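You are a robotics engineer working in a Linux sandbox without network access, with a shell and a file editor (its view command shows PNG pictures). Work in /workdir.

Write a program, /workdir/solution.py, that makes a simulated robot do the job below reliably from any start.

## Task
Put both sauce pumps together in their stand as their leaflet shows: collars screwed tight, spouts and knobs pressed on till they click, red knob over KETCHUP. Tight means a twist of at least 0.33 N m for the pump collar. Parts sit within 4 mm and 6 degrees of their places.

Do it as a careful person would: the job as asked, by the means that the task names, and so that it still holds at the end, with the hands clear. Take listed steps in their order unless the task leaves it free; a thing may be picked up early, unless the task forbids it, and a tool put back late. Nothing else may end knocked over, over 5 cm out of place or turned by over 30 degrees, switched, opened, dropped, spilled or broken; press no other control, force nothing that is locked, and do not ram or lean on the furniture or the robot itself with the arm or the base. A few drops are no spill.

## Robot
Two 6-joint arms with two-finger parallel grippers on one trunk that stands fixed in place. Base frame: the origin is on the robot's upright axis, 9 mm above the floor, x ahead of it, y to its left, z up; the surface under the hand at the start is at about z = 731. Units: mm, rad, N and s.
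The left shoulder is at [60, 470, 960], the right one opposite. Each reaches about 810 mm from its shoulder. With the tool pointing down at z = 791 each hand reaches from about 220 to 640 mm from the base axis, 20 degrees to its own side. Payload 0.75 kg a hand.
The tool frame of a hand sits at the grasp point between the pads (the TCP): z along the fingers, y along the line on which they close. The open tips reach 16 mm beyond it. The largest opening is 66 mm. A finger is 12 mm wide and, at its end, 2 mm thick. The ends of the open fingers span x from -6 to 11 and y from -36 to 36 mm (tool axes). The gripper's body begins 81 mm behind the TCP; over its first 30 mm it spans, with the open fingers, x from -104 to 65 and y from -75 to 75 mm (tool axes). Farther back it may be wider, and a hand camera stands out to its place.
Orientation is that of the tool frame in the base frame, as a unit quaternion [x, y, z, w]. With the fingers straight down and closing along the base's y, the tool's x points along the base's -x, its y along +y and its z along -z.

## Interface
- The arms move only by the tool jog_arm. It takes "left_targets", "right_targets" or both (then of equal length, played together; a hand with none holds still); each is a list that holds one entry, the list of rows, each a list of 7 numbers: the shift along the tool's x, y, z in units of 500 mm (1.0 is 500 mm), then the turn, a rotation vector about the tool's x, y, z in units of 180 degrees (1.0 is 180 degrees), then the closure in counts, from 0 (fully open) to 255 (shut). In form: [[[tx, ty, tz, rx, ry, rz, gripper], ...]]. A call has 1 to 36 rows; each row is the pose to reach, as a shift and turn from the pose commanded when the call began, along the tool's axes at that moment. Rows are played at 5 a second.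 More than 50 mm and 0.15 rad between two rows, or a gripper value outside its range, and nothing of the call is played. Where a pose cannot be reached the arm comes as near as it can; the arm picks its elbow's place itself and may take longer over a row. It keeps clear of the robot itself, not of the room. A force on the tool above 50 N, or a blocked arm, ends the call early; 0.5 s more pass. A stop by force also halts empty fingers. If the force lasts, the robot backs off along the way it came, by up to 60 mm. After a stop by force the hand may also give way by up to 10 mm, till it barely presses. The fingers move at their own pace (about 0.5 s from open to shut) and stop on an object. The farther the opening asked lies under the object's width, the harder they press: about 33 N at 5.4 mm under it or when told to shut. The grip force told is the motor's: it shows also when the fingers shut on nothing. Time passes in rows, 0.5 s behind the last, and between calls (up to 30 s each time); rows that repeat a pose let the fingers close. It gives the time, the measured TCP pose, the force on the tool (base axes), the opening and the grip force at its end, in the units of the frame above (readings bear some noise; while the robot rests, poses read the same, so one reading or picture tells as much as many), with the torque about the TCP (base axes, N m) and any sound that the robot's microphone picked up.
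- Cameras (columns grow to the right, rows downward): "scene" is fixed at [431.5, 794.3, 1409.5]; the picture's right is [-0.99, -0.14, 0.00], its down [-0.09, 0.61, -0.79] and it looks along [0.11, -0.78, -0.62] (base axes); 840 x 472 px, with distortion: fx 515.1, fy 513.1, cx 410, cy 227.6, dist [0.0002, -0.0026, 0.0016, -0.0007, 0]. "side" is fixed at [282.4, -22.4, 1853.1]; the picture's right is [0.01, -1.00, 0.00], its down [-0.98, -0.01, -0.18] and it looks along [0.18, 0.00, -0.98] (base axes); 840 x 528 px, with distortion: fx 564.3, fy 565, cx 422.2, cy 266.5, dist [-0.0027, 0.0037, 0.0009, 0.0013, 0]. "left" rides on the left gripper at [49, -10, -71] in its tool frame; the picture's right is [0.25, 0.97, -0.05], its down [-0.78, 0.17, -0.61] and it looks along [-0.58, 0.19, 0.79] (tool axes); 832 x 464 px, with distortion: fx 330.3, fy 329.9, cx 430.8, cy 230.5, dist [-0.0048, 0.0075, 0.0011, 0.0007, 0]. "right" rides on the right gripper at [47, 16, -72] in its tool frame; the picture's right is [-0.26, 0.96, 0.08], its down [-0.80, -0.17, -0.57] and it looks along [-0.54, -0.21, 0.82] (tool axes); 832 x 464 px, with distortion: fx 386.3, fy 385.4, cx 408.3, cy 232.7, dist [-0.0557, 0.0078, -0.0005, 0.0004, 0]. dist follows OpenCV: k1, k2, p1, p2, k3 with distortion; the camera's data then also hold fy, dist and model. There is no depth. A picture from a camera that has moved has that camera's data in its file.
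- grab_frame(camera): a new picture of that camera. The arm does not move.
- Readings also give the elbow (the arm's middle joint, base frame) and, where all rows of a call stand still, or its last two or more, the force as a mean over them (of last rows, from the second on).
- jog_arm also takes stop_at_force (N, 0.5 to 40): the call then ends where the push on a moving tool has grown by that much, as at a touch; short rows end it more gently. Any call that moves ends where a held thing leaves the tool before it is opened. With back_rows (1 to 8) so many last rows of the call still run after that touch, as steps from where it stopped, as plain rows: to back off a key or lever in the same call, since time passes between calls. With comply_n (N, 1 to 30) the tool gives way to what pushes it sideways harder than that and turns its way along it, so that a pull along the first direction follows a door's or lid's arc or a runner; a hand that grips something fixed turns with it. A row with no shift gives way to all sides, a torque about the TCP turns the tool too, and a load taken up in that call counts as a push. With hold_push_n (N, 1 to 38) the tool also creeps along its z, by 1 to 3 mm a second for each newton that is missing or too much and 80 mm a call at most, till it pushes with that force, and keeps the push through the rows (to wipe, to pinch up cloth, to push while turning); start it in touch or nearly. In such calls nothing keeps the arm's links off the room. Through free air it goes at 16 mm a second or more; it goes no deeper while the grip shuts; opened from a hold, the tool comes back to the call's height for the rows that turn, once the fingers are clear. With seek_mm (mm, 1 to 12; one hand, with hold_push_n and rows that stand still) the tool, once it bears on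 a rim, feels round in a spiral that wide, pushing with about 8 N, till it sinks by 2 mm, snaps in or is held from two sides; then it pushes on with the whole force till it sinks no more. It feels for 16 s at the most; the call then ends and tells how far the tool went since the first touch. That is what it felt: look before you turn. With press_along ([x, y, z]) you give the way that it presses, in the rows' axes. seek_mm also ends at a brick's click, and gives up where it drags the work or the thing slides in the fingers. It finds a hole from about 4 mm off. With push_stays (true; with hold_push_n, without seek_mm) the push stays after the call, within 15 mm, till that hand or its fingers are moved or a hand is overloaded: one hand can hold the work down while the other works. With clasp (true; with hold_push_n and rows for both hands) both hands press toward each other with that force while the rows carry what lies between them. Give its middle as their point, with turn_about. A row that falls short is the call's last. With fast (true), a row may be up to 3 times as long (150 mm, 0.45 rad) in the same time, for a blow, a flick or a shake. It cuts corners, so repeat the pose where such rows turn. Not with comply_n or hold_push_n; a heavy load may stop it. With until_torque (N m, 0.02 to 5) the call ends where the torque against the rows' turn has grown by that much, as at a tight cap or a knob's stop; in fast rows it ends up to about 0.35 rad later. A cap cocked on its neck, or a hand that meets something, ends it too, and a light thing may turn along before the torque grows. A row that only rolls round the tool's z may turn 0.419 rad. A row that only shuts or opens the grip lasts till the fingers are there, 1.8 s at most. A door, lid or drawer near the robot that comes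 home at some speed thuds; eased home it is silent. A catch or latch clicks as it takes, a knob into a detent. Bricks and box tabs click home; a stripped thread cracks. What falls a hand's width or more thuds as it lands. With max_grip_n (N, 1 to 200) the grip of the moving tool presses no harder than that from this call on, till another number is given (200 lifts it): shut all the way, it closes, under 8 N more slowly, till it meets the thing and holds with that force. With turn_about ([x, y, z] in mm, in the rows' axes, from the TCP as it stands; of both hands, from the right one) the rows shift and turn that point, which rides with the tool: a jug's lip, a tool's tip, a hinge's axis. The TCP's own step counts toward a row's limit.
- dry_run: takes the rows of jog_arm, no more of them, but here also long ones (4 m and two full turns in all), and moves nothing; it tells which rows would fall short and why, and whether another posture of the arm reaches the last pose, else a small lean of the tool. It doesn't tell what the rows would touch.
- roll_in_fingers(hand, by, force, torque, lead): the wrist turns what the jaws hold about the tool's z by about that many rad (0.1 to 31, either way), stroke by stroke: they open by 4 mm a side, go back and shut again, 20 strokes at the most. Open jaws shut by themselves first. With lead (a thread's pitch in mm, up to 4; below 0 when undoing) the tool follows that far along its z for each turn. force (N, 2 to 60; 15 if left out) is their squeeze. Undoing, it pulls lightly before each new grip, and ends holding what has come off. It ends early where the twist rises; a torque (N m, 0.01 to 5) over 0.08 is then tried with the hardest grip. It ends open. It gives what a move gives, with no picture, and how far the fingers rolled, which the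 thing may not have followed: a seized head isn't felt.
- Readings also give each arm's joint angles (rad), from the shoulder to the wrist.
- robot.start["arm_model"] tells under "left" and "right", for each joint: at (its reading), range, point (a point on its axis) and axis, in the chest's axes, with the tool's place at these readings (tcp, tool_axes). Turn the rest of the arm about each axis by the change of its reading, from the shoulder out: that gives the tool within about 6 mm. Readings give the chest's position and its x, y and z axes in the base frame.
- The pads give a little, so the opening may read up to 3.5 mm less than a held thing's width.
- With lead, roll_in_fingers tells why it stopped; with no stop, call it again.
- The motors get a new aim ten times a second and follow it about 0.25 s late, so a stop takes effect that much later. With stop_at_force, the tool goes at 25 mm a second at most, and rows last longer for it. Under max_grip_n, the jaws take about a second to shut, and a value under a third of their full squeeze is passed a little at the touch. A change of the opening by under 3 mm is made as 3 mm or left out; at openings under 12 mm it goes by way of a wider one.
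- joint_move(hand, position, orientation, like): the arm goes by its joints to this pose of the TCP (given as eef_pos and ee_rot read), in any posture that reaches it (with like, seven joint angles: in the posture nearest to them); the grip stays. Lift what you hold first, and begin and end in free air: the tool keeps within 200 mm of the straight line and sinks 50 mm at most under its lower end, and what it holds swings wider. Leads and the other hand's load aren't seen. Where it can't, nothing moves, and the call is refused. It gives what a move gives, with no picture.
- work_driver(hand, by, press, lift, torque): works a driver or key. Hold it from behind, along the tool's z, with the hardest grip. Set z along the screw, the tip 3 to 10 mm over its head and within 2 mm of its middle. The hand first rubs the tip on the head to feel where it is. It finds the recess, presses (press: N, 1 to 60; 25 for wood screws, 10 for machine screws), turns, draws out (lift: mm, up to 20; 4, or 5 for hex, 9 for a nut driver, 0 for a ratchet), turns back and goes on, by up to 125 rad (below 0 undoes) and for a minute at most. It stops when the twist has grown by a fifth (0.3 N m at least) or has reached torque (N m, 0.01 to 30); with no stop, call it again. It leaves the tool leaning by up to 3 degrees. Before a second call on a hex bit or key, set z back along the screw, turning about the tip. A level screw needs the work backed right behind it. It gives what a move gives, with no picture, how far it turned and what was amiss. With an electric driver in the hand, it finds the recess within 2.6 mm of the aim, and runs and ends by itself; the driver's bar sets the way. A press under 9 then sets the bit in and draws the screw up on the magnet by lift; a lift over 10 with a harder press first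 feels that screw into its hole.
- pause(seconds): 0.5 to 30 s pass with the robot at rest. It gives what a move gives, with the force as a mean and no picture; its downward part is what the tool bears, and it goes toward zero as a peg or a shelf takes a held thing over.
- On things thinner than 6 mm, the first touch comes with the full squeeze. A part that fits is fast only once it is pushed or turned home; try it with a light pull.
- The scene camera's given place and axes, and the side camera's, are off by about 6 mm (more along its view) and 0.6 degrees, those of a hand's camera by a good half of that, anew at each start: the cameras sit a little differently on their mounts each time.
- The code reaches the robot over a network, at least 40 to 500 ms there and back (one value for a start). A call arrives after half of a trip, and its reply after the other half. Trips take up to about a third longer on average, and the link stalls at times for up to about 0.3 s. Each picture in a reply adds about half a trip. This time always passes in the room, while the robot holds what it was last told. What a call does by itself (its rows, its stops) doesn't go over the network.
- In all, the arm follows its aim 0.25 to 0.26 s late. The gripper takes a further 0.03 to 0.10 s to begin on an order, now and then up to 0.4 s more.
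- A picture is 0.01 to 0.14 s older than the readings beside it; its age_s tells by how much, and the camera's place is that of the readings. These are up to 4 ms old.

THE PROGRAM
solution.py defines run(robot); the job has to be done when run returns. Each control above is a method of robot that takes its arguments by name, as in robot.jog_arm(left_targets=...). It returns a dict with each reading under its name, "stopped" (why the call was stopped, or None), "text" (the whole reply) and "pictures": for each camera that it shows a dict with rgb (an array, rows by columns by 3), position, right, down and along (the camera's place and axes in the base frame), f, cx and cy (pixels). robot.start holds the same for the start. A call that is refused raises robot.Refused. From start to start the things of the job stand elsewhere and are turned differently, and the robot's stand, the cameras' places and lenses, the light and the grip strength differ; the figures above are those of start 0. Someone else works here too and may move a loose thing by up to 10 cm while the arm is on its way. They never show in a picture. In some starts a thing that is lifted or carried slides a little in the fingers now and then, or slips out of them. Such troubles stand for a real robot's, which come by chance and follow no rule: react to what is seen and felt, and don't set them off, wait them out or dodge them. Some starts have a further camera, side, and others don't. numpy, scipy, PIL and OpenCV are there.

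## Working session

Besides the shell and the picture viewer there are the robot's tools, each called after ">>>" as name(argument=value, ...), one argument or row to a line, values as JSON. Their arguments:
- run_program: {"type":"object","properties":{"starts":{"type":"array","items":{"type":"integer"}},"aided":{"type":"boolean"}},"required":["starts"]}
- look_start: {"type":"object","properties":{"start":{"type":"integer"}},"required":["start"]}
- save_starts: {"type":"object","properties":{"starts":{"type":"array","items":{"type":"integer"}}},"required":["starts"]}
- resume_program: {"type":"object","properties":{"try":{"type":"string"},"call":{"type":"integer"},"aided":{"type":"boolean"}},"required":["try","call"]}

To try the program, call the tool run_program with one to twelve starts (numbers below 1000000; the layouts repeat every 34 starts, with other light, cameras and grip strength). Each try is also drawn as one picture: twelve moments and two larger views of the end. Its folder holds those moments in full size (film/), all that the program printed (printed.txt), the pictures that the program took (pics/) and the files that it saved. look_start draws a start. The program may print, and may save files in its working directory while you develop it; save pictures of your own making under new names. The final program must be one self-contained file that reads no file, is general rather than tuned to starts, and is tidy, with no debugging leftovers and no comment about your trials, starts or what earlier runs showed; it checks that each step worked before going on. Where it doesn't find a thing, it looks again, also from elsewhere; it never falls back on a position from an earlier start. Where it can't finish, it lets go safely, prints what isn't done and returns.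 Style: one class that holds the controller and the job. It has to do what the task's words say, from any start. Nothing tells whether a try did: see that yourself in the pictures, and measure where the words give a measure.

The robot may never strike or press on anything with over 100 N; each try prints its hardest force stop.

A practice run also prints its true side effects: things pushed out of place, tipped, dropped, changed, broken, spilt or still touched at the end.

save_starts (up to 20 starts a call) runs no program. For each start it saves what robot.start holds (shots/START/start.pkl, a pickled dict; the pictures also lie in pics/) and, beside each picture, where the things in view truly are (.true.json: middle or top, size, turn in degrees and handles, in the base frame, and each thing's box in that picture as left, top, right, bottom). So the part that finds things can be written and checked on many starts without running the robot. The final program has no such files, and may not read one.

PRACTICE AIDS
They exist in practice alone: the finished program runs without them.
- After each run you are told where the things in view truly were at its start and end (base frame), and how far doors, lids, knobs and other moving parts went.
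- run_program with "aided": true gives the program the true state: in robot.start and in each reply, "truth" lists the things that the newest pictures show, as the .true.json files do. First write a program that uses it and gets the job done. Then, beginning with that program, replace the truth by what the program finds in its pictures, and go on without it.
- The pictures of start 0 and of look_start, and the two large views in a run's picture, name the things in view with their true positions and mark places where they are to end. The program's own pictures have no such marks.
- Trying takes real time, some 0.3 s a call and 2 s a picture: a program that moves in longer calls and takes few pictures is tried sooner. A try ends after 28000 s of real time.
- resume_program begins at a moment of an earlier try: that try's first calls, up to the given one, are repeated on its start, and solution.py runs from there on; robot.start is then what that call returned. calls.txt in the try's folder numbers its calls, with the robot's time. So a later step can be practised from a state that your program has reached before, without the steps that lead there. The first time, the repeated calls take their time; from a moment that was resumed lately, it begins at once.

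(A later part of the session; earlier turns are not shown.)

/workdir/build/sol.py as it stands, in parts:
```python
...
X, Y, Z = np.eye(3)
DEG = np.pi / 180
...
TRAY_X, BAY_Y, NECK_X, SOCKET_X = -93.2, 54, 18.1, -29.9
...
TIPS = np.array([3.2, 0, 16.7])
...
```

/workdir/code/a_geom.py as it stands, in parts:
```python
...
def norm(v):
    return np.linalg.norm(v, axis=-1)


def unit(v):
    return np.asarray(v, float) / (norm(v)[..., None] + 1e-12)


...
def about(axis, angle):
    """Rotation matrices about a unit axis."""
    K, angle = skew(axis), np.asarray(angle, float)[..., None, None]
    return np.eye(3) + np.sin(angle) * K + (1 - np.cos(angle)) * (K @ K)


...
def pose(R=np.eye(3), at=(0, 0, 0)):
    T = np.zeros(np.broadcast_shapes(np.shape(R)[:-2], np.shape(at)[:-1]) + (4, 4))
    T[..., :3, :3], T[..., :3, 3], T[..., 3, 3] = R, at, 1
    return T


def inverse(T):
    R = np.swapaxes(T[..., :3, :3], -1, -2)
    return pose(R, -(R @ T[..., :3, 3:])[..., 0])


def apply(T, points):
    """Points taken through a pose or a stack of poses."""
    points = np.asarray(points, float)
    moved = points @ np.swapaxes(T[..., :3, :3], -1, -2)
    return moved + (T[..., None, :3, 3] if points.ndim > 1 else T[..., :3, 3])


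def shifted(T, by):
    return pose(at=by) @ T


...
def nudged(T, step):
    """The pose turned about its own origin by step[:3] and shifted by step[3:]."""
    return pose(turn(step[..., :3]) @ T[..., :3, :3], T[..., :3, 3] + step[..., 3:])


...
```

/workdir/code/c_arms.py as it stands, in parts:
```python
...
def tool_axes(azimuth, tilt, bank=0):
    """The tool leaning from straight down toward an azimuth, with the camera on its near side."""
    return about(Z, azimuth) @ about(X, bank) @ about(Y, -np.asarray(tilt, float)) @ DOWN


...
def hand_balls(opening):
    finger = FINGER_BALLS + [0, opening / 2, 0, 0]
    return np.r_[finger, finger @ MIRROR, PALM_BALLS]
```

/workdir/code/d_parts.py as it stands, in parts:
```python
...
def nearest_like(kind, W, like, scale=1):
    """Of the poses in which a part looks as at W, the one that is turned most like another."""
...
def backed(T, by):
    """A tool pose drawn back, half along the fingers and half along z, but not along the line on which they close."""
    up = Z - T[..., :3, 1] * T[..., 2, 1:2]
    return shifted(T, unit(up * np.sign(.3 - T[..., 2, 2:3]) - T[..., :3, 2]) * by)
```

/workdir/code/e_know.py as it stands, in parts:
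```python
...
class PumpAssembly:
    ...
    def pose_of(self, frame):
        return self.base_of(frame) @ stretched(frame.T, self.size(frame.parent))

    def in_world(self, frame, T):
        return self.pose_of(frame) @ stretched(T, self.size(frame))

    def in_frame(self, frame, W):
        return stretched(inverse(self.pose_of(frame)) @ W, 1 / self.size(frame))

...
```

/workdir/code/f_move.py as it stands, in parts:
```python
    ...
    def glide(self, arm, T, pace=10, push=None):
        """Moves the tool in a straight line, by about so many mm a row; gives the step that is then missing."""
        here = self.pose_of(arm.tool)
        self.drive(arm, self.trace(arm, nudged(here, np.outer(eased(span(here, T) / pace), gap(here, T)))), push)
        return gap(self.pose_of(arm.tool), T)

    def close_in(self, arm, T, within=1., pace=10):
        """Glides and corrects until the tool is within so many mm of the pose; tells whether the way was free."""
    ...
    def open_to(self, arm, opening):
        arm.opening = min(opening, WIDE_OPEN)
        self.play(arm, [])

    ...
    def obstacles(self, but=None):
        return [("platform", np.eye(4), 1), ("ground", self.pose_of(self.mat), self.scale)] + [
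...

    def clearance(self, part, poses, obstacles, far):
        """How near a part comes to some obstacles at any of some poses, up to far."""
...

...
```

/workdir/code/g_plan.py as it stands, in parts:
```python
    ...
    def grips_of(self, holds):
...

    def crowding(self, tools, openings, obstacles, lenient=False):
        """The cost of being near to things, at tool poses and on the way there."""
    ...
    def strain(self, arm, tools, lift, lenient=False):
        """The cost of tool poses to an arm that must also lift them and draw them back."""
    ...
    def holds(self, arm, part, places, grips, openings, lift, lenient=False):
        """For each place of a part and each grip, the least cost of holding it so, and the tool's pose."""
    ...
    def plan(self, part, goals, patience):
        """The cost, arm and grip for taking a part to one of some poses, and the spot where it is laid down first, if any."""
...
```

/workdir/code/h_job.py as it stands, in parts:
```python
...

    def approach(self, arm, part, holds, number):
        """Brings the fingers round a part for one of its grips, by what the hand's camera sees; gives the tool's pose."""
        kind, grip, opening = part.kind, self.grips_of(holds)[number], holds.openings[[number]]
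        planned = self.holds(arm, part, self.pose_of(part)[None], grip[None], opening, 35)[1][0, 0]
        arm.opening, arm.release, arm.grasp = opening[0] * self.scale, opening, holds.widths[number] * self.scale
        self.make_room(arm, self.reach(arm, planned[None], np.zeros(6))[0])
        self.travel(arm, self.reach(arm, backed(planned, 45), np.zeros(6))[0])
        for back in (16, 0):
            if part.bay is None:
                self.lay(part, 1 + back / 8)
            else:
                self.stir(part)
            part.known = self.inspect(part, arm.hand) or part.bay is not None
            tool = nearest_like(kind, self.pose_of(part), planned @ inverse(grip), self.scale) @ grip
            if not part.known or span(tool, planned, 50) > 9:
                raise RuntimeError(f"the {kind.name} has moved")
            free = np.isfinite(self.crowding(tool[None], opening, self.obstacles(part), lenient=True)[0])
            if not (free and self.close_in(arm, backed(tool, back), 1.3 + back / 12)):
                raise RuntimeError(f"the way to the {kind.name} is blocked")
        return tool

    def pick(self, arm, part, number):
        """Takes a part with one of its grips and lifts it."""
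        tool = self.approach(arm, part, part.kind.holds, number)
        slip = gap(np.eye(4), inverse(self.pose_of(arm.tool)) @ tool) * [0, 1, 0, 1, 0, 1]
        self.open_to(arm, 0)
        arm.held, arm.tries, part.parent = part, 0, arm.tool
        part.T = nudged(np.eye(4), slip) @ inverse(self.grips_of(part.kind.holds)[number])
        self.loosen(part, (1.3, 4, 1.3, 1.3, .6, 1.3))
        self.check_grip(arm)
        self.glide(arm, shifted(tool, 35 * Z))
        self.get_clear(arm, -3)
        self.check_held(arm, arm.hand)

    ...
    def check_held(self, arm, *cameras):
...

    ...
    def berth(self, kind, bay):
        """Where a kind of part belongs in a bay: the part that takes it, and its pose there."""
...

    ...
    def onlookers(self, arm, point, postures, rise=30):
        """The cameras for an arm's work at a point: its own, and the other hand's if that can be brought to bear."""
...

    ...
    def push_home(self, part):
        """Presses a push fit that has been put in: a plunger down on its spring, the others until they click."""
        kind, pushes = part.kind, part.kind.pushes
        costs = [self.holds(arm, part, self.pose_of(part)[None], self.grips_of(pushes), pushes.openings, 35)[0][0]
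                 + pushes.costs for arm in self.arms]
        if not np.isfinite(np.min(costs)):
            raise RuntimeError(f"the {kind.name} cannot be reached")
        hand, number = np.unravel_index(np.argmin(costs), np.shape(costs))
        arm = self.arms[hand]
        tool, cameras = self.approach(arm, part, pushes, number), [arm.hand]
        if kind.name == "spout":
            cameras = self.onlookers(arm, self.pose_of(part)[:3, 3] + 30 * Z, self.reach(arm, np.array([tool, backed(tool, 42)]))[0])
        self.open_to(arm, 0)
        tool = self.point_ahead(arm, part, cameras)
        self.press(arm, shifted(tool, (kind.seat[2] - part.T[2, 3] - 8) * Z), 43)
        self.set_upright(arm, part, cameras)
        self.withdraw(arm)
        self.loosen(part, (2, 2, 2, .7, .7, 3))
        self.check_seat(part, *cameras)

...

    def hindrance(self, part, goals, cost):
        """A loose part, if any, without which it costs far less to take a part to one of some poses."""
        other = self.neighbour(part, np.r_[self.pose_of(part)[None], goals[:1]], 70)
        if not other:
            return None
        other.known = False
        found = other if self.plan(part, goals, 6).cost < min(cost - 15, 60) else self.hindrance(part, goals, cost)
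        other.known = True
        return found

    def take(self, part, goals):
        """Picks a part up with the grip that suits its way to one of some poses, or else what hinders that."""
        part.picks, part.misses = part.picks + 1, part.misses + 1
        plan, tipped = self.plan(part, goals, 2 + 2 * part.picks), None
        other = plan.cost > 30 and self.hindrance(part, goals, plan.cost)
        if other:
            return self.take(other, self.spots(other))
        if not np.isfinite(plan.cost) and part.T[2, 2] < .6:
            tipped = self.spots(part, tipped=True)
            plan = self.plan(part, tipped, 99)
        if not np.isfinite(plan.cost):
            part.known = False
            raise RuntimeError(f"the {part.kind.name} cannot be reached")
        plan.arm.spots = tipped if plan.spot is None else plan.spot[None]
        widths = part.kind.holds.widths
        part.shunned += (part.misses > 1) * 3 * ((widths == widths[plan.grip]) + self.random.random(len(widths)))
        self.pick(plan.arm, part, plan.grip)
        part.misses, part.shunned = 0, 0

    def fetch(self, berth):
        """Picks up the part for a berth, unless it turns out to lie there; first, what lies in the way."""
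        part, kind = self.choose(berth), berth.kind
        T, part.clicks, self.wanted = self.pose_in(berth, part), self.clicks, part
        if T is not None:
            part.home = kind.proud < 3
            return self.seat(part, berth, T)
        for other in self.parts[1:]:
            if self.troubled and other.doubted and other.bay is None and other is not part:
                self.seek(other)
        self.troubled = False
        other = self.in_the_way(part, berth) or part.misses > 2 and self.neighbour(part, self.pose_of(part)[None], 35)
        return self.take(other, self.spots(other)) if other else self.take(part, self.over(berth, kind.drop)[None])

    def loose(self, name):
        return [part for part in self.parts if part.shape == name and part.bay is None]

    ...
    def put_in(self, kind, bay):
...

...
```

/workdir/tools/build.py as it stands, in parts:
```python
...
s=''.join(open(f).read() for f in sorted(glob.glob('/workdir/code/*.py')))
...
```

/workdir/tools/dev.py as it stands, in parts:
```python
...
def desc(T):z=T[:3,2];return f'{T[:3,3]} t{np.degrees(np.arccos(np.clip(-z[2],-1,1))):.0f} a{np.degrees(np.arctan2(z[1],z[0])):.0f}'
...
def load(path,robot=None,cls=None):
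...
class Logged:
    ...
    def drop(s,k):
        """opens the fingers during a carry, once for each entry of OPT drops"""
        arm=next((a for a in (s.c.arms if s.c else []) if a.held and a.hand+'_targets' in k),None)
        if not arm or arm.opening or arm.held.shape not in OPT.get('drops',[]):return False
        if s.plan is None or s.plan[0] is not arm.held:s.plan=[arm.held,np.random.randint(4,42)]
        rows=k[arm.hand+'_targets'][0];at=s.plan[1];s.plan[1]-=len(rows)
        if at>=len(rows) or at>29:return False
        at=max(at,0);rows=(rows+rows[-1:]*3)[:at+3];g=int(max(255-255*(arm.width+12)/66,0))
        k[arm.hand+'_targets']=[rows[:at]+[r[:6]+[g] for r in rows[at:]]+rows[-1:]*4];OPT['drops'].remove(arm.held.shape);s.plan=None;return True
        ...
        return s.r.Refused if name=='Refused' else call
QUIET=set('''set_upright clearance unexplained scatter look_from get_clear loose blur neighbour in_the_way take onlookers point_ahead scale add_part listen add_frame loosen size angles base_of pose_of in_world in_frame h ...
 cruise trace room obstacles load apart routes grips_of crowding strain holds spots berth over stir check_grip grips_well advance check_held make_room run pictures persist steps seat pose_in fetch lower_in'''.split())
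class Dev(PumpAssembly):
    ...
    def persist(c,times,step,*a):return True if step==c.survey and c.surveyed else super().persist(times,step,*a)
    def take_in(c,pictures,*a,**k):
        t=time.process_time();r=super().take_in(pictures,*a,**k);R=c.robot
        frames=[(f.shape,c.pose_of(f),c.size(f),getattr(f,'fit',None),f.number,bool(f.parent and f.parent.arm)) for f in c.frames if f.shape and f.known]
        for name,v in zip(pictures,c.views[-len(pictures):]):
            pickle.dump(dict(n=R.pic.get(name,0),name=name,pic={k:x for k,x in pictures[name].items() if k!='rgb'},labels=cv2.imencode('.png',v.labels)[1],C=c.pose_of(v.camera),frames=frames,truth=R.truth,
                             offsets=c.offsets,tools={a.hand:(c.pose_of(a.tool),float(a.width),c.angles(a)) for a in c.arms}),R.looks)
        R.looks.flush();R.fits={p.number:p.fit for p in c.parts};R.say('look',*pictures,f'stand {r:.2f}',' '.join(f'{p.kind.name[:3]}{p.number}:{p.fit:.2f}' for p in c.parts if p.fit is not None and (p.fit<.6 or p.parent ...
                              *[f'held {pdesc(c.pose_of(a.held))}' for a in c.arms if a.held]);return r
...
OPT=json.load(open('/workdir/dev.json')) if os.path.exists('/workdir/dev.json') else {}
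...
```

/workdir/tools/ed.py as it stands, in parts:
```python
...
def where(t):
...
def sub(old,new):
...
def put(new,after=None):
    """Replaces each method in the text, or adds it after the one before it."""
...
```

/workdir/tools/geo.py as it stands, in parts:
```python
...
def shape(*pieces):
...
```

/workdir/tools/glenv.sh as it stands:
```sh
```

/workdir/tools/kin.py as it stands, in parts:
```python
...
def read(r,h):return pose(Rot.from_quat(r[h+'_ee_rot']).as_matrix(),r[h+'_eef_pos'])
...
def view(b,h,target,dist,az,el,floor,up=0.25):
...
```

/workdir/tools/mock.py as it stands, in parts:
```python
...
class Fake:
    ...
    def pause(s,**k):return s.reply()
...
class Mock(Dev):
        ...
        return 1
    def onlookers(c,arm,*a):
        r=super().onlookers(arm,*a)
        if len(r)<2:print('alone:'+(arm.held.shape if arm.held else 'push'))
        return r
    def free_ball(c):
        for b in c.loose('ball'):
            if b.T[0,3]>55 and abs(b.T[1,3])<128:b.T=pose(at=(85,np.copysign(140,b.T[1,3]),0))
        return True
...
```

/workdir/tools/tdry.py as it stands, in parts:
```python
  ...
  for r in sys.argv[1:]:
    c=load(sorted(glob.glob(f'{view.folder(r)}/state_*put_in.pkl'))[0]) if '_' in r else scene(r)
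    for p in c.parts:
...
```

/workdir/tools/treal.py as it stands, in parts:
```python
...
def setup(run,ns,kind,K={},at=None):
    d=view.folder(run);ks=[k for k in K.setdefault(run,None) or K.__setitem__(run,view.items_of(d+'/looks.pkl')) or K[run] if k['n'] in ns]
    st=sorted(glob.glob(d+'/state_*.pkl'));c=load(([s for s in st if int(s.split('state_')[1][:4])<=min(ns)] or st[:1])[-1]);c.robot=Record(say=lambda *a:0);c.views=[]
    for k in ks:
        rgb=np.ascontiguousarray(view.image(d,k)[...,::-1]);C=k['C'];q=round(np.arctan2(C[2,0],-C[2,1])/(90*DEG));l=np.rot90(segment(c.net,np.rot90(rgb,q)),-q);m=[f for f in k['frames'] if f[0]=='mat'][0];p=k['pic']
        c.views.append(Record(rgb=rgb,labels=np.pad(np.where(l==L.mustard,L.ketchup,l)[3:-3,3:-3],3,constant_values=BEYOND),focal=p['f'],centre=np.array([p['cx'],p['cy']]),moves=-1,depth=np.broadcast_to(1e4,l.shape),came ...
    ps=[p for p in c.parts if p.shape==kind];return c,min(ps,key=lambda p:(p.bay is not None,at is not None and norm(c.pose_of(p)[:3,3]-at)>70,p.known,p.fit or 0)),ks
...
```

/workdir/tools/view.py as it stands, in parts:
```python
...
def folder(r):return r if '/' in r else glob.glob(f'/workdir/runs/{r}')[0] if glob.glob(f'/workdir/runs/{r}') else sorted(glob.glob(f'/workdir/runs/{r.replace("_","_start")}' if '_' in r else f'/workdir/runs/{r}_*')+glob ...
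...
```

```bash
cd /workdir && . tools/env.sh && python - <<'E'
from ed import *
sub('''    def approach(self, arm, part, holds, number):
        """Brings the fingers round a part for one of its grips, by what the hand's camera sees; gives the tool's pose."""
        kind, grip, opening = part.kind, self.grips_of(holds)[number], holds.openings[[number]]
        planned = self.holds(arm, part, self.pose_of(part)[None], grip[None], opening, 35)[1][0, 0]
        arm.opening, arm.release, arm.grasp = opening[0] * self.scale, opening, holds.widths[number] * self.scale
''','''    def surround(self, arm, part, holds, number):
        """Brings the fingers round a part for one of its grips; gives the tool's pose."""
        opening, arm.grasp = holds.openings[[number]], holds.widths[number] * self.scale
        planned = self.holds(arm, part, self.pose_of(part)[None], self.grips_of(holds)[[number]], opening, 35)[1]
        return self.approach(arm, part, planned[0, 0], opening)

    def approach(self, arm, part, planned, opening):
        """Takes the tool to a planned pose at a part, as corrected by what the hand's camera sees; gives that pose."""
        kind, grip = part.kind, inverse(self.pose_of(part)) @ planned
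        arm.opening, arm.release = opening[0] * self.scale, opening
''')
sub('''tool = self.approach(arm, part, part.kind.holds, number)''','''tool = self.surround(arm, part, part.kind.holds, number)''')
sub('''self.approach(arm, part, pushes, number), [arm.hand]''','''self.surround(arm, part, pushes, number), [arm.hand]''')
put('''    def nudge(self, part, points, ways):
        """Pushes a part with the shut fingers by the first of some ways, each through a point, that a hand can go."""
        azimuth, tilt, roll = np.mgrid[-120:121:20, 10:56:15, -60:61:30].reshape(3, -1) * DEG
        leans, shut = pose(tool_axes(azimuth, tilt) @ about(Z, roll)) @ pose(at=-TIPS), 0 * roll
        for point, way in zip(points, ways * [1, 1, 0]):
            tools = shifted(leans, point - np.arange(130, 0, -1)[:, None, None] * unit(way))
            room = self.room(tools.reshape(-1, 4, 4), hand_balls(0), [(part.shape, self.pose_of(part), self.scale)], 4)
            tools = tools[(room.min(0).reshape(len(tools), -1) < 3.5).argmax(0), np.arange(len(leans))]
            way = way + 3 * unit(way)
            costs = ([self.strain(arm, tools, 35) for arm in self.arms] + self.crowding(tools, shut, self.obstacles())
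                     + self.crowding(shifted(tools, way), shut, self.obstacles(part)))
            if np.isfinite(costs.min()):
                hand, number = np.unravel_index(costs.argmin(), costs.shape)
                arm = self.arms[hand]
                end = shifted(self.approach(arm, part, tools[number], shut[:1]), way)
                self.glide(arm, shifted(end, self.glide(arm, end, 3)[3:].clip(-6, 6)), 3)
                self.glide(arm, backed(shifted(end, -3 * unit(way)), 42))
                part.known = False
                return True
        return False

    def edge_in(self, part, berth):
        """Nudges a grate that lies on the rim of its pan toward its place, where it sticks out most."""
        home = self.in_world(berth.host, berth.T)
        W = nearest_like(part.kind, self.pose_of(part), home)
        faces = np.array([X, X, -X, -X, Y, -Y])
        points = (faces * (21.5, 94.5, 0) + np.outer([35, -35, 35, -35, 0, 0], Y) + 10 * Z) * self.scale
        outward = faces @ W[:3, :3].T
        out = (apply(W - home, points + np.abs(faces[:, :1]) * points * Y) * outward).sum(1)
        worst = np.argsort(-out)[:(out > 1).sum()]
        return self.nudge(part, apply(W, points[worst]), -outward[worst] * out[worst, None])

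    def shove(self, part):
        """Nudges a part that no grip can take toward more room."""
        W, ways = self.pose_of(part), about(Z, np.arange(12) * 30 * DEG) @ self.mat.T[:3, 0] * 30
        things = [thing for thing in self.obstacles(part) if thing[0] != "ground"]
        room = [sum(self.clearance(part, shifted(W, share * way + 4 * Z)[None], things, 40) for share in (.3, .6, 1, 2))
                for way in ways]
        best = np.argsort(ways[:, 0] / 3 - room + self.random.normal(0, 3, len(ways)))[:6]
        return self.nudge(part, [apply(W, part.kind.shape.middle)] * len(best), ways[best])
''',after='hindrance')
sub('''        if not np.isfinite(plan.cost):
            part.known = False
''','''        if not np.isfinite(plan.cost):
            if part.misses > 1 and self.shove(part):
                return None
            part.known = False
''')
sub('''        self.troubled = False
        other =''','''        self.troubled = False
        if kind.name == "grate" and part.T[2, 2] > .9 and (np.abs(part.T[:2, 3] - TRAY_X * X[:2]) < (18, 60)).all():
            if self.edge_in(part, berth):
                return None
        other =''')
E
sed -i "s/QUIET=set('''/QUIET=set('''surround /" tools/dev.py; python tools/build.py; cat > /tmp/t.py <<'E'
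from dev import *
import view
d=view.folder('026_159');st=sorted(glob.glob(d+'/state_*'));print([s[-16:] for s in st[-6:]])
for run in '026_159 026_149 025_151 024_137'.split():
  c=load([s for s in sorted(glob.glob(view.folder(run)+'/state_*put_in.pkl'))][1]);c.robot=Record(say=lambda *a:0);p=c.loose('grate')[0];b=c.berth(p.kind,0)
  class Stop(Exception):pass
  def ap(arm,part,T,o):
    print('  ',arm.hand,desc(T),apply(inverse(c.pose_of(part))@T,TIPS),c.crowding(T[None],o,c.obstacles()),c.strain(arm,T[None],35),end=' ');raise Stop
  c.approach=ap
  for off in ((0,0,0,0,5,5),(0,0,0,0,-8,5),(0,0,0,4,0,10),(0,0,0,-8,0,10),(0,0,.08,-2,0,10.7)):
    p.T=nudged(c.in_frame(c.mat,c.in_world(b.host,b.T)),np.array(off,float));t=time.time()
    try:print('  ',c.edge_in(p,b),end=' ')
    except Stop:pass
    print(off,round(time.time()-t,1))
  try:print(c.shove(p))
  except Stop:print()
E
python /tmp/t.py
```

```text
2177 lines 674450 bytes
['0122_recover.pkl', 'te_0122_seek.pkl', '0128_recover.pkl', 'te_0128_seek.pkl', '0134_recover.pkl', 'ate_0136_end.pkl']
   right [461.6  93.3 785.8] t40 a40 [  0.  113.8   8.9] [4.] [0.5] (0, 0, 0, 0, 5, 5) 0.3
   right [ 441.6 -229.1  779.7] t55 a-60 [  -0.1 -213.8   11.7] [4.1] [0.8] (0, 0, 0, 0, -8, 5) 0.3
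   False (0, 0, 0, 4, 0, 10) 0.5
   right [422.1 -50.7 792.3] t10 a20 [-30.2 -32.9   9. ] [4.] [0.1] (0, 0, 0, -8, 0, 10) 0.2
   left [429.8  11.9 794.1] t10 a-40 [-30.2  32.9   9. ] [4.] [0.] (0, 0, 0.08, -2, 0, 10.7) 0.2
   left [468.7  77.9 791.4] t10 a-20 [ 9.2 98.6  6.6] [4.5] [0.] 
   right [463.9  67.5 796.5] t40 a60 [  0.  117.8   9.2] [4.2] [0.6] (0, 0, 0, 0, 5, 5) 0.3
   right [ 449.7 -150.9  796.1] t25 a-40 [  -0.  -103.8    9.8] [4.] [0.2] (0, 0, 0, 0, -8, 5) 0.3
   False (0, 0, 0, 4, 0, 10) 0.6
   right [423.6 -10.1 803.9] t10 a100 [-32.7  33.6   9.3] [3.9] [0.] (0, 0, 0, -8, 0, 10) 0.3
   right [426.6 -13.  804.6] t10 a100 [-32.7  33.6   9.3] [3.9] [0.] (0, 0, 0.08, -2, 0, 10.7) 0.2
   right [ 447.7 -149.3  799.2] t40 a-60 [  -9.3 -113.6    9.3] [3.9] [0.4] 
   left [505.4  -1.9 793.3] t55 a0 [ -0.  106.4   9.4] [4.3] [0.8] (0, 0, 0, 0, 5, 5) 0.3
   right [ 500.  -219.9  797.1] t40 a-60 [   0.  -112.4    9.2] [4.1] [0.4] (0, 0, 0, 0, -8, 5) 0.3
   False (0, 0, 0, 4, 0, 10) 0.6
   right [475.1 -73.1 804.6] t10 a0 [-30.1  32.7   9.2] [3.9] [0.] (0, 0, 0, -8, 0, 10) 0.3
   right [477.9 -74.4 805.1] t10 a-20 [-30.1  32.7   9.2] [4.] [0.] (0, 0, 0.08, -2, 0, 10.7) 0.3
   right [515.3 -13.3 802.6] t25 a60 [  8.2 102.7   8.7] [4.2] [0.1] 
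   left [488.5  66.1 797. ] t55 a0 [  0.  107.5   9.2] [4.2] [0.8] (0, 0, 0, 0, 5, 5) 0.3
   right [ 496.7 -151.7  798.3] t25 a20 [  -0.  -101.5    9.8] [4.1] [0.2] (0, 0, 0, 0, -8, 5) 0.3
   False (0, 0, 0, 4, 0, 10) 0.6
   left [462.8 -67.5 802.8] t40 a-60 [-29.6 -33.5   9.3] [5.4] [0.5] (0, 0, 0, -8, 0, 10) 0.2
   right [469.5 -15.9 807.3] t25 a120 [-31.6  33.5   9.3] [4.5] [0.6] (0, 0, 0.08, -2, 0, 10.7) 0.2
   left [495.1  58.8 804.5] t25 a-20 [  8.7 101.6   6.2] [4.3] [0.1] 
```

```bash
cd /workdir && . tools/env.sh && python - <<'E'
from ed import *
put('''    def nudge(self, part, points, ways):
        """Pushes a part with the shut fingers by the first of some ways, each through a point, that a hand can go."""
        azimuth, tilt, roll = np.mgrid[-120:121:20, 10:51:10, -90:91:20].reshape(3, -1) * DEG
        leans, shut = pose(tool_axes(azimuth, tilt) @ about(Z, roll)) @ pose(at=-TIPS), 0 * roll
        for point, way in zip(points, ways * [1, 1, 0]):
            short = shut + 150
            for _ in range(15):
                tools = shifted(leans, point - np.outer(short, unit(way)))
                room = self.room(tools, hand_balls(0), [(part.shape, self.pose_of(part), self.scale)], 30).min(0)
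                short -= room - 2
            way = way + 2 * unit(way)
            costs = ([self.strain(arm, tools, 35) for arm in self.arms] + np.where(short > 0, short / 2, np.inf)
                     + self.crowding(tools, shut, self.obstacles(), lenient=True)
                     + self.crowding(shifted(tools, way), shut, self.obstacles(part)))
            if np.isfinite(costs.min()):
                hand, number = np.unravel_index(costs.argmin(), costs.shape)
                self.push_along(self.arms[hand], self.approach(self.arms[hand], part, tools[number], shut[:1]), way)
                part.known = False
                return True
        return False

    def push_along(self, arm, tool, way):
        """Moves the tool on against a light load, but not against a jam, and then draws it back."""
        lag = np.zeros(3)
        for share in np.linspace(0, 1, int(norm(way) / 15) + 2)[1:].repeat(2):
            if norm(lag) < 10:
                lag = self.glide(arm, shifted(tool, share * way + lag), 3)[3:]
        self.glide(arm, backed(shifted(self.pose_of(arm.tool), -3 * unit(way)), 42))

    def edge_in(self, part, berth):
        """Nudges a grate that lies on the rim of its pan toward its place, first by its sides and then by its ends."""
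        home = self.in_world(berth.host, berth.T)
        W = nearest_like(part.kind, self.pose_of(part), home)
        faces, aside = np.array([X, X, -X, -X, Y, -Y]), np.outer([45, -45, 45, -45, 0, 0], Y)
        points, outward = (faces * (21.5, 94.5, 0) + aside + 11 * Z) * self.scale, faces @ W[:3, :3].T
        out = (apply(W - home, (points + aside) * [1, 1, 0]) * outward * [1, 1, 0]).sum(1)
        worst = [k for k in np.argsort(-out) if out[k] > 1.5 and (k < 4 or out[:4].max() < 2.5)]
        return self.nudge(part, apply(W, points[worst]), -outward[worst] * out[worst, None])

    def shove(self, part):
        """Nudges a part that no grip can take toward more room, and rather toward the robot and away from the stand."""
        W, length = self.pose_of(part), 20 + part.kind.shape.radius / 3
        ways = about(Z, np.arange(12) * 30 * DEG) @ self.mat.T[:3, 0]
        things = [thing for thing in self.obstacles(part) if thing[0] != "ground"]
        room = [sum(self.clearance(part, shifted(W, share * length * way + 4 * Z)[None], things, 40)
                    for share in (.3, .6, 1, 2)) for way in ways]
        wish = 10 * (unit((W - self.mat.T)[:3, 3]) - X)
        best = np.argsort(self.random.normal(0, 2, len(ways)) - ways @ wish - room)[:7]
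        return self.nudge(part, [apply(W, part.kind.shape.middle)] * len(best), ways[best] * length)
''',after='hindrance')
E
grep -c "def nudge(\|def edge_in\|def shove" code/h_job.py; python tools/build.py; sed -i 's/(0,0,0,4,0,10),(0,0,0,-8,0,10)/(0,-.24,0,3,0,5.3),(0,-.24,0,7,0,5.3),(0,.24,0,-8,0,5.3)/' /tmp/t.py; python /tmp/t.py
```

```text
3
2186 lines 675005 bytes
['0122_recover.pkl', 'te_0122_seek.pkl', '0128_recover.pkl', 'te_0128_seek.pkl', '0134_recover.pkl', 'ate_0136_end.pkl']
   left [471.3  81.2 789. ] t20 a-80 [ 0.  92.5 10.3] [8.2] [0.1] (0, 0, 0, 0, 5, 5) 0.3
   right [ 455.8 -131.4  782.5] t40 a80 [ -0.  -92.3  10.4] [7.6] [0.4] (0, 0, 0, 0, -8, 5) 0.3
   right [481.1 -62.  789.3] t30 a0 [ 30.3 -42.3   8.3] [inf] [0.1] (0, -0.24, 0, 3, 0, 5.3) 0.3
   False (0, -0.24, 0, 7, 0, 5.3) 0.5
   right [425.  -57.7 791.6] t20 a0 [-23.6 -42.3   9.4] [7.2] [0.1] (0, 0.24, 0, -8, 0, 5.3) 0.3
   left [428.2  18.3 792.7] t30 a0 [-23.3  42.3  10.2] [7.2] [0.1] (0, 0, 0.08, -2, 0, 10.7) 0.3
   right [486.   -1.3 788.8] t30 a0 [34.5 15.9  9.1] [inf] [0.2] 
   left [466.6  56.6 800.5] t10 a-60 [ 0.  95.3 10.5] [8.1] [0.1] (0, 0, 0, 0, 5, 5) 0.3
   right [ 452.8 -146.7  797.3] t20 a-60 [ -0.  -99.4  10.7] [7.2] [0.1] (0, 0, 0, 0, -8, 5) 0.3
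   right [478.8 -87.1 800.8] t30 a0 [ 30.6 -43.3   8.4] [inf] [0.1] (0, -0.24, 0, 3, 0, 5.3) 0.3
   False (0, -0.24, 0, 7, 0, 5.3) 0.6
   right [422.  -83.6 802.8] t20 a0 [-24.  -43.3   9.7] [7.2] [0.1] (0, 0.24, 0, -8, 0, 5.3) 0.4
   right [424.    0.8 803.4] t30 a0 [-23.8  43.2  10.5] [7.2] [0.1] (0, 0, 0.08, -2, 0, 10.7) 0.3
   left [484.7   6.2 799.8] t30 a0 [37.2 53.8  8.2] [inf] [0.2] 
   left [518.5  -1.8 796.1] t40 a-80 [-0.  92.5 10.3] [8.2] [0.3] (0, 0, 0, 0, 5, 5) 0.4
   right [ 505.1 -220.2  797. ] t40 a80 [  0.  -91.9  10.3] [7.6] [0.3] (0, 0, 0, 0, -8, 5) 0.4
   right [535.3 -66.8 802.5] t30 a0 [30.1 42.1  8. ] [13.5] [0.1] (0, -0.24, 0, 3, 0, 5.3) 0.3
   False (0, -0.24, 0, 7, 0, 5.3) 0.5
   right [479.8 -62.9 804.3] t20 a0 [-23.5  42.1   9.4] [7.2] [0.1] (0, 0.24, 0, -8, 0, 5.3) 0.3
   right [476.7 -64.8 803.7] t30 a0 [-23.2  42.1  10.2] [7.2] [0.1] (0, 0, 0.08, -2, 0, 10.7) 0.3
   right [534.5 -89.9 801.3] t30 a0 [34.4 16.4  8.7] [inf] [0.1] 
   left [502.7  66.8 799.8] t40 a-80 [ 0.  94.2 10.5] [8.1] [0.3] (0, 0, 0, 0, 5, 5) 0.4
   right [ 504.2 -156.4  796.2] t40 a80 [ -0.  -94.3  10.6] [7.6] [0.3] (0, 0, 0, 0, -8, 5) 0.3
   right [523.5   3.2 804.9] t30 a0 [30.1 43.   8.5] [11.4] [1.3] (0, -0.24, 0, 3, 0, 5.3) 0.6
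   False (0, -0.24, 0, 7, 0, 5.3) 0.6
   right [472.7 -95.3 803.8] t40 a100 [-28.8 -43.1   8.3] [8.2] [0.4] (0, 0.24, 0, -8, 0, 5.3) 0.3
   left [471.6  -0.  808.8] t20 a-100 [-27.2  43.1  10.4] [8.2] [0.2] (0, 0, 0.08, -2, 0, 10.7) 0.3
   right [ 502.1 -147.2  802.6] t30 a80 [ -8.2 -94.8   9.7] [7.4] [0.1] 
```

```bash
cd /workdir && . tools/env.sh && python - <<'E'
from ed import *
sub('''azimuth, tilt, roll = np.mgrid[-120:121:20, 10:51:10, -90:91:20].reshape(3, -1) * DEG
        leans, shut = pose(tool_axes(azimuth, tilt) @ about(Z, roll)) @ pose(at=-TIPS), 0 * roll
''','''azimuth, tilt, roll, rise = np.mgrid[-120:121:20, 10:51:8, -90:91:20, 0:4:3.5].reshape(4, -1)
        leans = pose(tool_axes(azimuth * DEG, tilt * DEG) @ about(Z, roll * DEG), np.outer(rise, Z)) @ pose(at=-TIPS)
        shut = 0 * rise
''')
sub('''np.where(short > 0, short / 2, np.inf)''','''np.where(short > 0, short / 2 + rise, np.inf)''')
E
python tools/build.py; python /tmp/t.py | head -15
python - <<'E'
import re
s=open('/workdir/tools/dev.py').read()
s=s.replace("np.random.randint(4,42)]","np.random.randint(*OPT.get('rows',(4,42)))]")
s=s.replace("""    def take_in(c,pictures,*a,**k):""","""    def onlookers(c,arm,*a):
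        r=super().onlookers(arm,*a);m=[x for x in OPT.get('miss',[]) if arm.held and x[0]==arm.held.shape]
        if m:
            OPT['miss'].remove(m[0]);W=c.pose_of(arm.held);x=m[0][1:];c.check_held(arm,*r);c.close_in(arm,nudged(W,np.r_[0,0,x[3]*DEG,c.mat.T[:3,:3]@x[:3]])@inverse(arm.held.T))
            c.open_to(arm,arm.width+12);c.robot.pause(seconds=.5);c.open_to(arm,0);c.robot.mark=c.robot.n;raise RuntimeError('TEST MISS')
        return r
    def take_in(c,pictures,*a,**k):""")
open('/workdir/tools/dev.py','w').write(s)
E
tr_ 026_159 55 75 170 | grep -v " find " | head -24
```

```text
2187 lines 675065 bytes
['0122_recover.pkl', 'te_0122_seek.pkl', '0128_recover.pkl', 'te_0128_seek.pkl', '0134_recover.pkl', 'ate_0136_end.pkl']
   left [471.4  80.8 789.2] t18 a-80 [ 0.  92.6 10.3] [8.1] [0.1] (0, 0, 0, 0, 5, 5) 0.8
   right [ 455.7 -131.9  782.1] t42 a80 [ -0.  -92.2  10.4] [7.6] [0.5] (0, 0, 0, 0, -8, 5) 0.7
   right [477.1 -61.7 793.3] t26 a0 [ 26.1 -42.2  12.7] [8.7] [0.1] (0, -0.24, 0, 3, 0, 5.3) 0.6
   right [480.8 -62.  793.3] t26 a0 [ 26.1 -42.2  12.7] [inf] [0.1] (0, -0.24, 0, 7, 0, 5.3) 0.6
   right [425.5 -57.7 791.8] t18 a0 [-23.6 -42.3   9.4] [7.2] [0.1] (0, 0.24, 0, -8, 0, 5.3) 0.7
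   left [429.2  18.3 793.3] t26 a0 [-23.3  42.3  10.2] [7.2] [0.1] (0, 0, 0.08, -2, 0, 10.7) 0.7
   right [480.5  -4.3 792.9] t26 a0 [27.8 12.9 12.4] [8.1] [0.2] 
   left [466.6  56.6 800.5] t10 a-60 [ 0.  95.3 10.5] [8.1] [0.1] (0, 0, 0, 0, 5, 5) 0.7
   right [ 453.1 -147.   797.4] t18 a-60 [ -0.  -99.3  10.7] [7.3] [0.1] (0, 0, 0, 0, -8, 5) 0.8
   right [475.  -86.8 804.9] t26 a0 [ 26.7 -43.2  12.8] [8.1] [0.1] (0, -0.24, 0, 3, 0, 5.3) 0.7
   right [478.9 -87.1 804.9] t26 a0 [ 26.7 -43.2  12.8] [12.1] [0.1] (0, -0.24, 0, 7, 0, 5.3) 0.7
   right [422.5 -83.6 803. ] t18 a0 [-24.  -43.3   9.7] [7.2] [0.1] (0, 0.24, 0, -8, 0, 5.3) 0.9
   right [425.    0.8 804. ] t26 a0 [-23.8  43.2  10.5] [7.2] [0.1] (0, 0, 0.08, -2, 0, 10.7) 0.7
   right [478.5 -61.  803.8] t26 a0 [ 28.4 -19.6  12.4] [9.4] [0.1] 
55 open_to R 0.00 -> 39.5
56 glide R [365.5 -331.8 803.4] t0 a-35 err [-0.2 -0.2 -2. ] [-0.2 0.2 0. ] F [-2.4 -0.7 -5.3] Mz -0.01 w 39.5
57 look R stand 0.75 gra24:0.84 held [362.7 -330. 776.6] tilt 0.6 yaw -124.2
57 insert R grate#0
57 carry R arr(1, 4, 4) 19.70
59 !! stopped in row 1 (right hand): the held thing L the tool; the commanded pose is now the measured one
59 xx travel RuntimeError('the R arm was stopped in row 1 (right hand): the held thing L the tool; the commanded pose is now the measured one')
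59 xx carry RuntimeError('the R arm was stopped in row 1 (right hand): the held thing L the tool; the commanded pose is now the measured one')
59 xx insert RuntimeError('the R arm was stopped in row 1 (right hand): the held thing L the tool; the commanded pose is now the measured one')
59 recover
59 withdraw right
60 open_to R 49.78 -> 49.7
61 hop R [445.2 -10.6 816.4] t20 a-4 err [3.1 -10.1 -3.4] 
62 glide R [430.7 -9.6 855.8] t20 a-4 err [0.9 0. -0. ] [-0.1 -0.2 0. ] F [5.7 8.4 -2.2] Mz 0.06 w 49.7
62 seek grate#24
64 look scene side stand 0.75 pan23:0.36 spo32:0.49 spr37:0.59
64 watch R [451.8 -13.4 751.7] rise=65 nearest=300
65 travel R [354.4 -56.6 930.3] t3 a-126 err [-1. 1.6 1.8] 
66 look R stand 0.73 pan23:0.28 spr37:0.58 bal42:0.29
66 watch L [461.1 -16.3 770.3] rise=40 nearest=257.24
67 hop L [356.7 439.3 1094.2] t23 a-6 err [6.5 0.4 2. ] 
68 travel L [386. 120.3 848.6] t27 a-66 err [-0.2 2.8 1.1] 
69 look L stand 0.69 pan23:0.53 gra24:0.89 jar26:0.38 bar29:0.54 plu34:0.43 spr37:0.40
69 -> True
```

```bash
cd /workdir && . tools/env.sh && tail -3 /tmp/train11.log; ps aux | grep -c "train" ; cat dev.json; ls code build; wc -l code/*.py
```

```text
491 [0.8863 0.6796] 122
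990 [0.9704 0.7633] 252
3
{"minutes": 80, "patience": 170}
build:
__pycache__
final.py
sol.py
weights.txt

code:
a_geom.py
b_sight.py
c_arms.py
d_parts.py
e_know.py
f_move.py
g_plan.py
h_job.py
z_end.py
   318 code/a_geom.py
   107 code/b_sight.py
   108 code/c_arms.py
   215 code/d_parts.py
   386 code/e_know.py
   248 code/f_move.py
    98 code/g_plan.py
   702 code/h_job.py
     5 code/z_end.py
  2187 total
```

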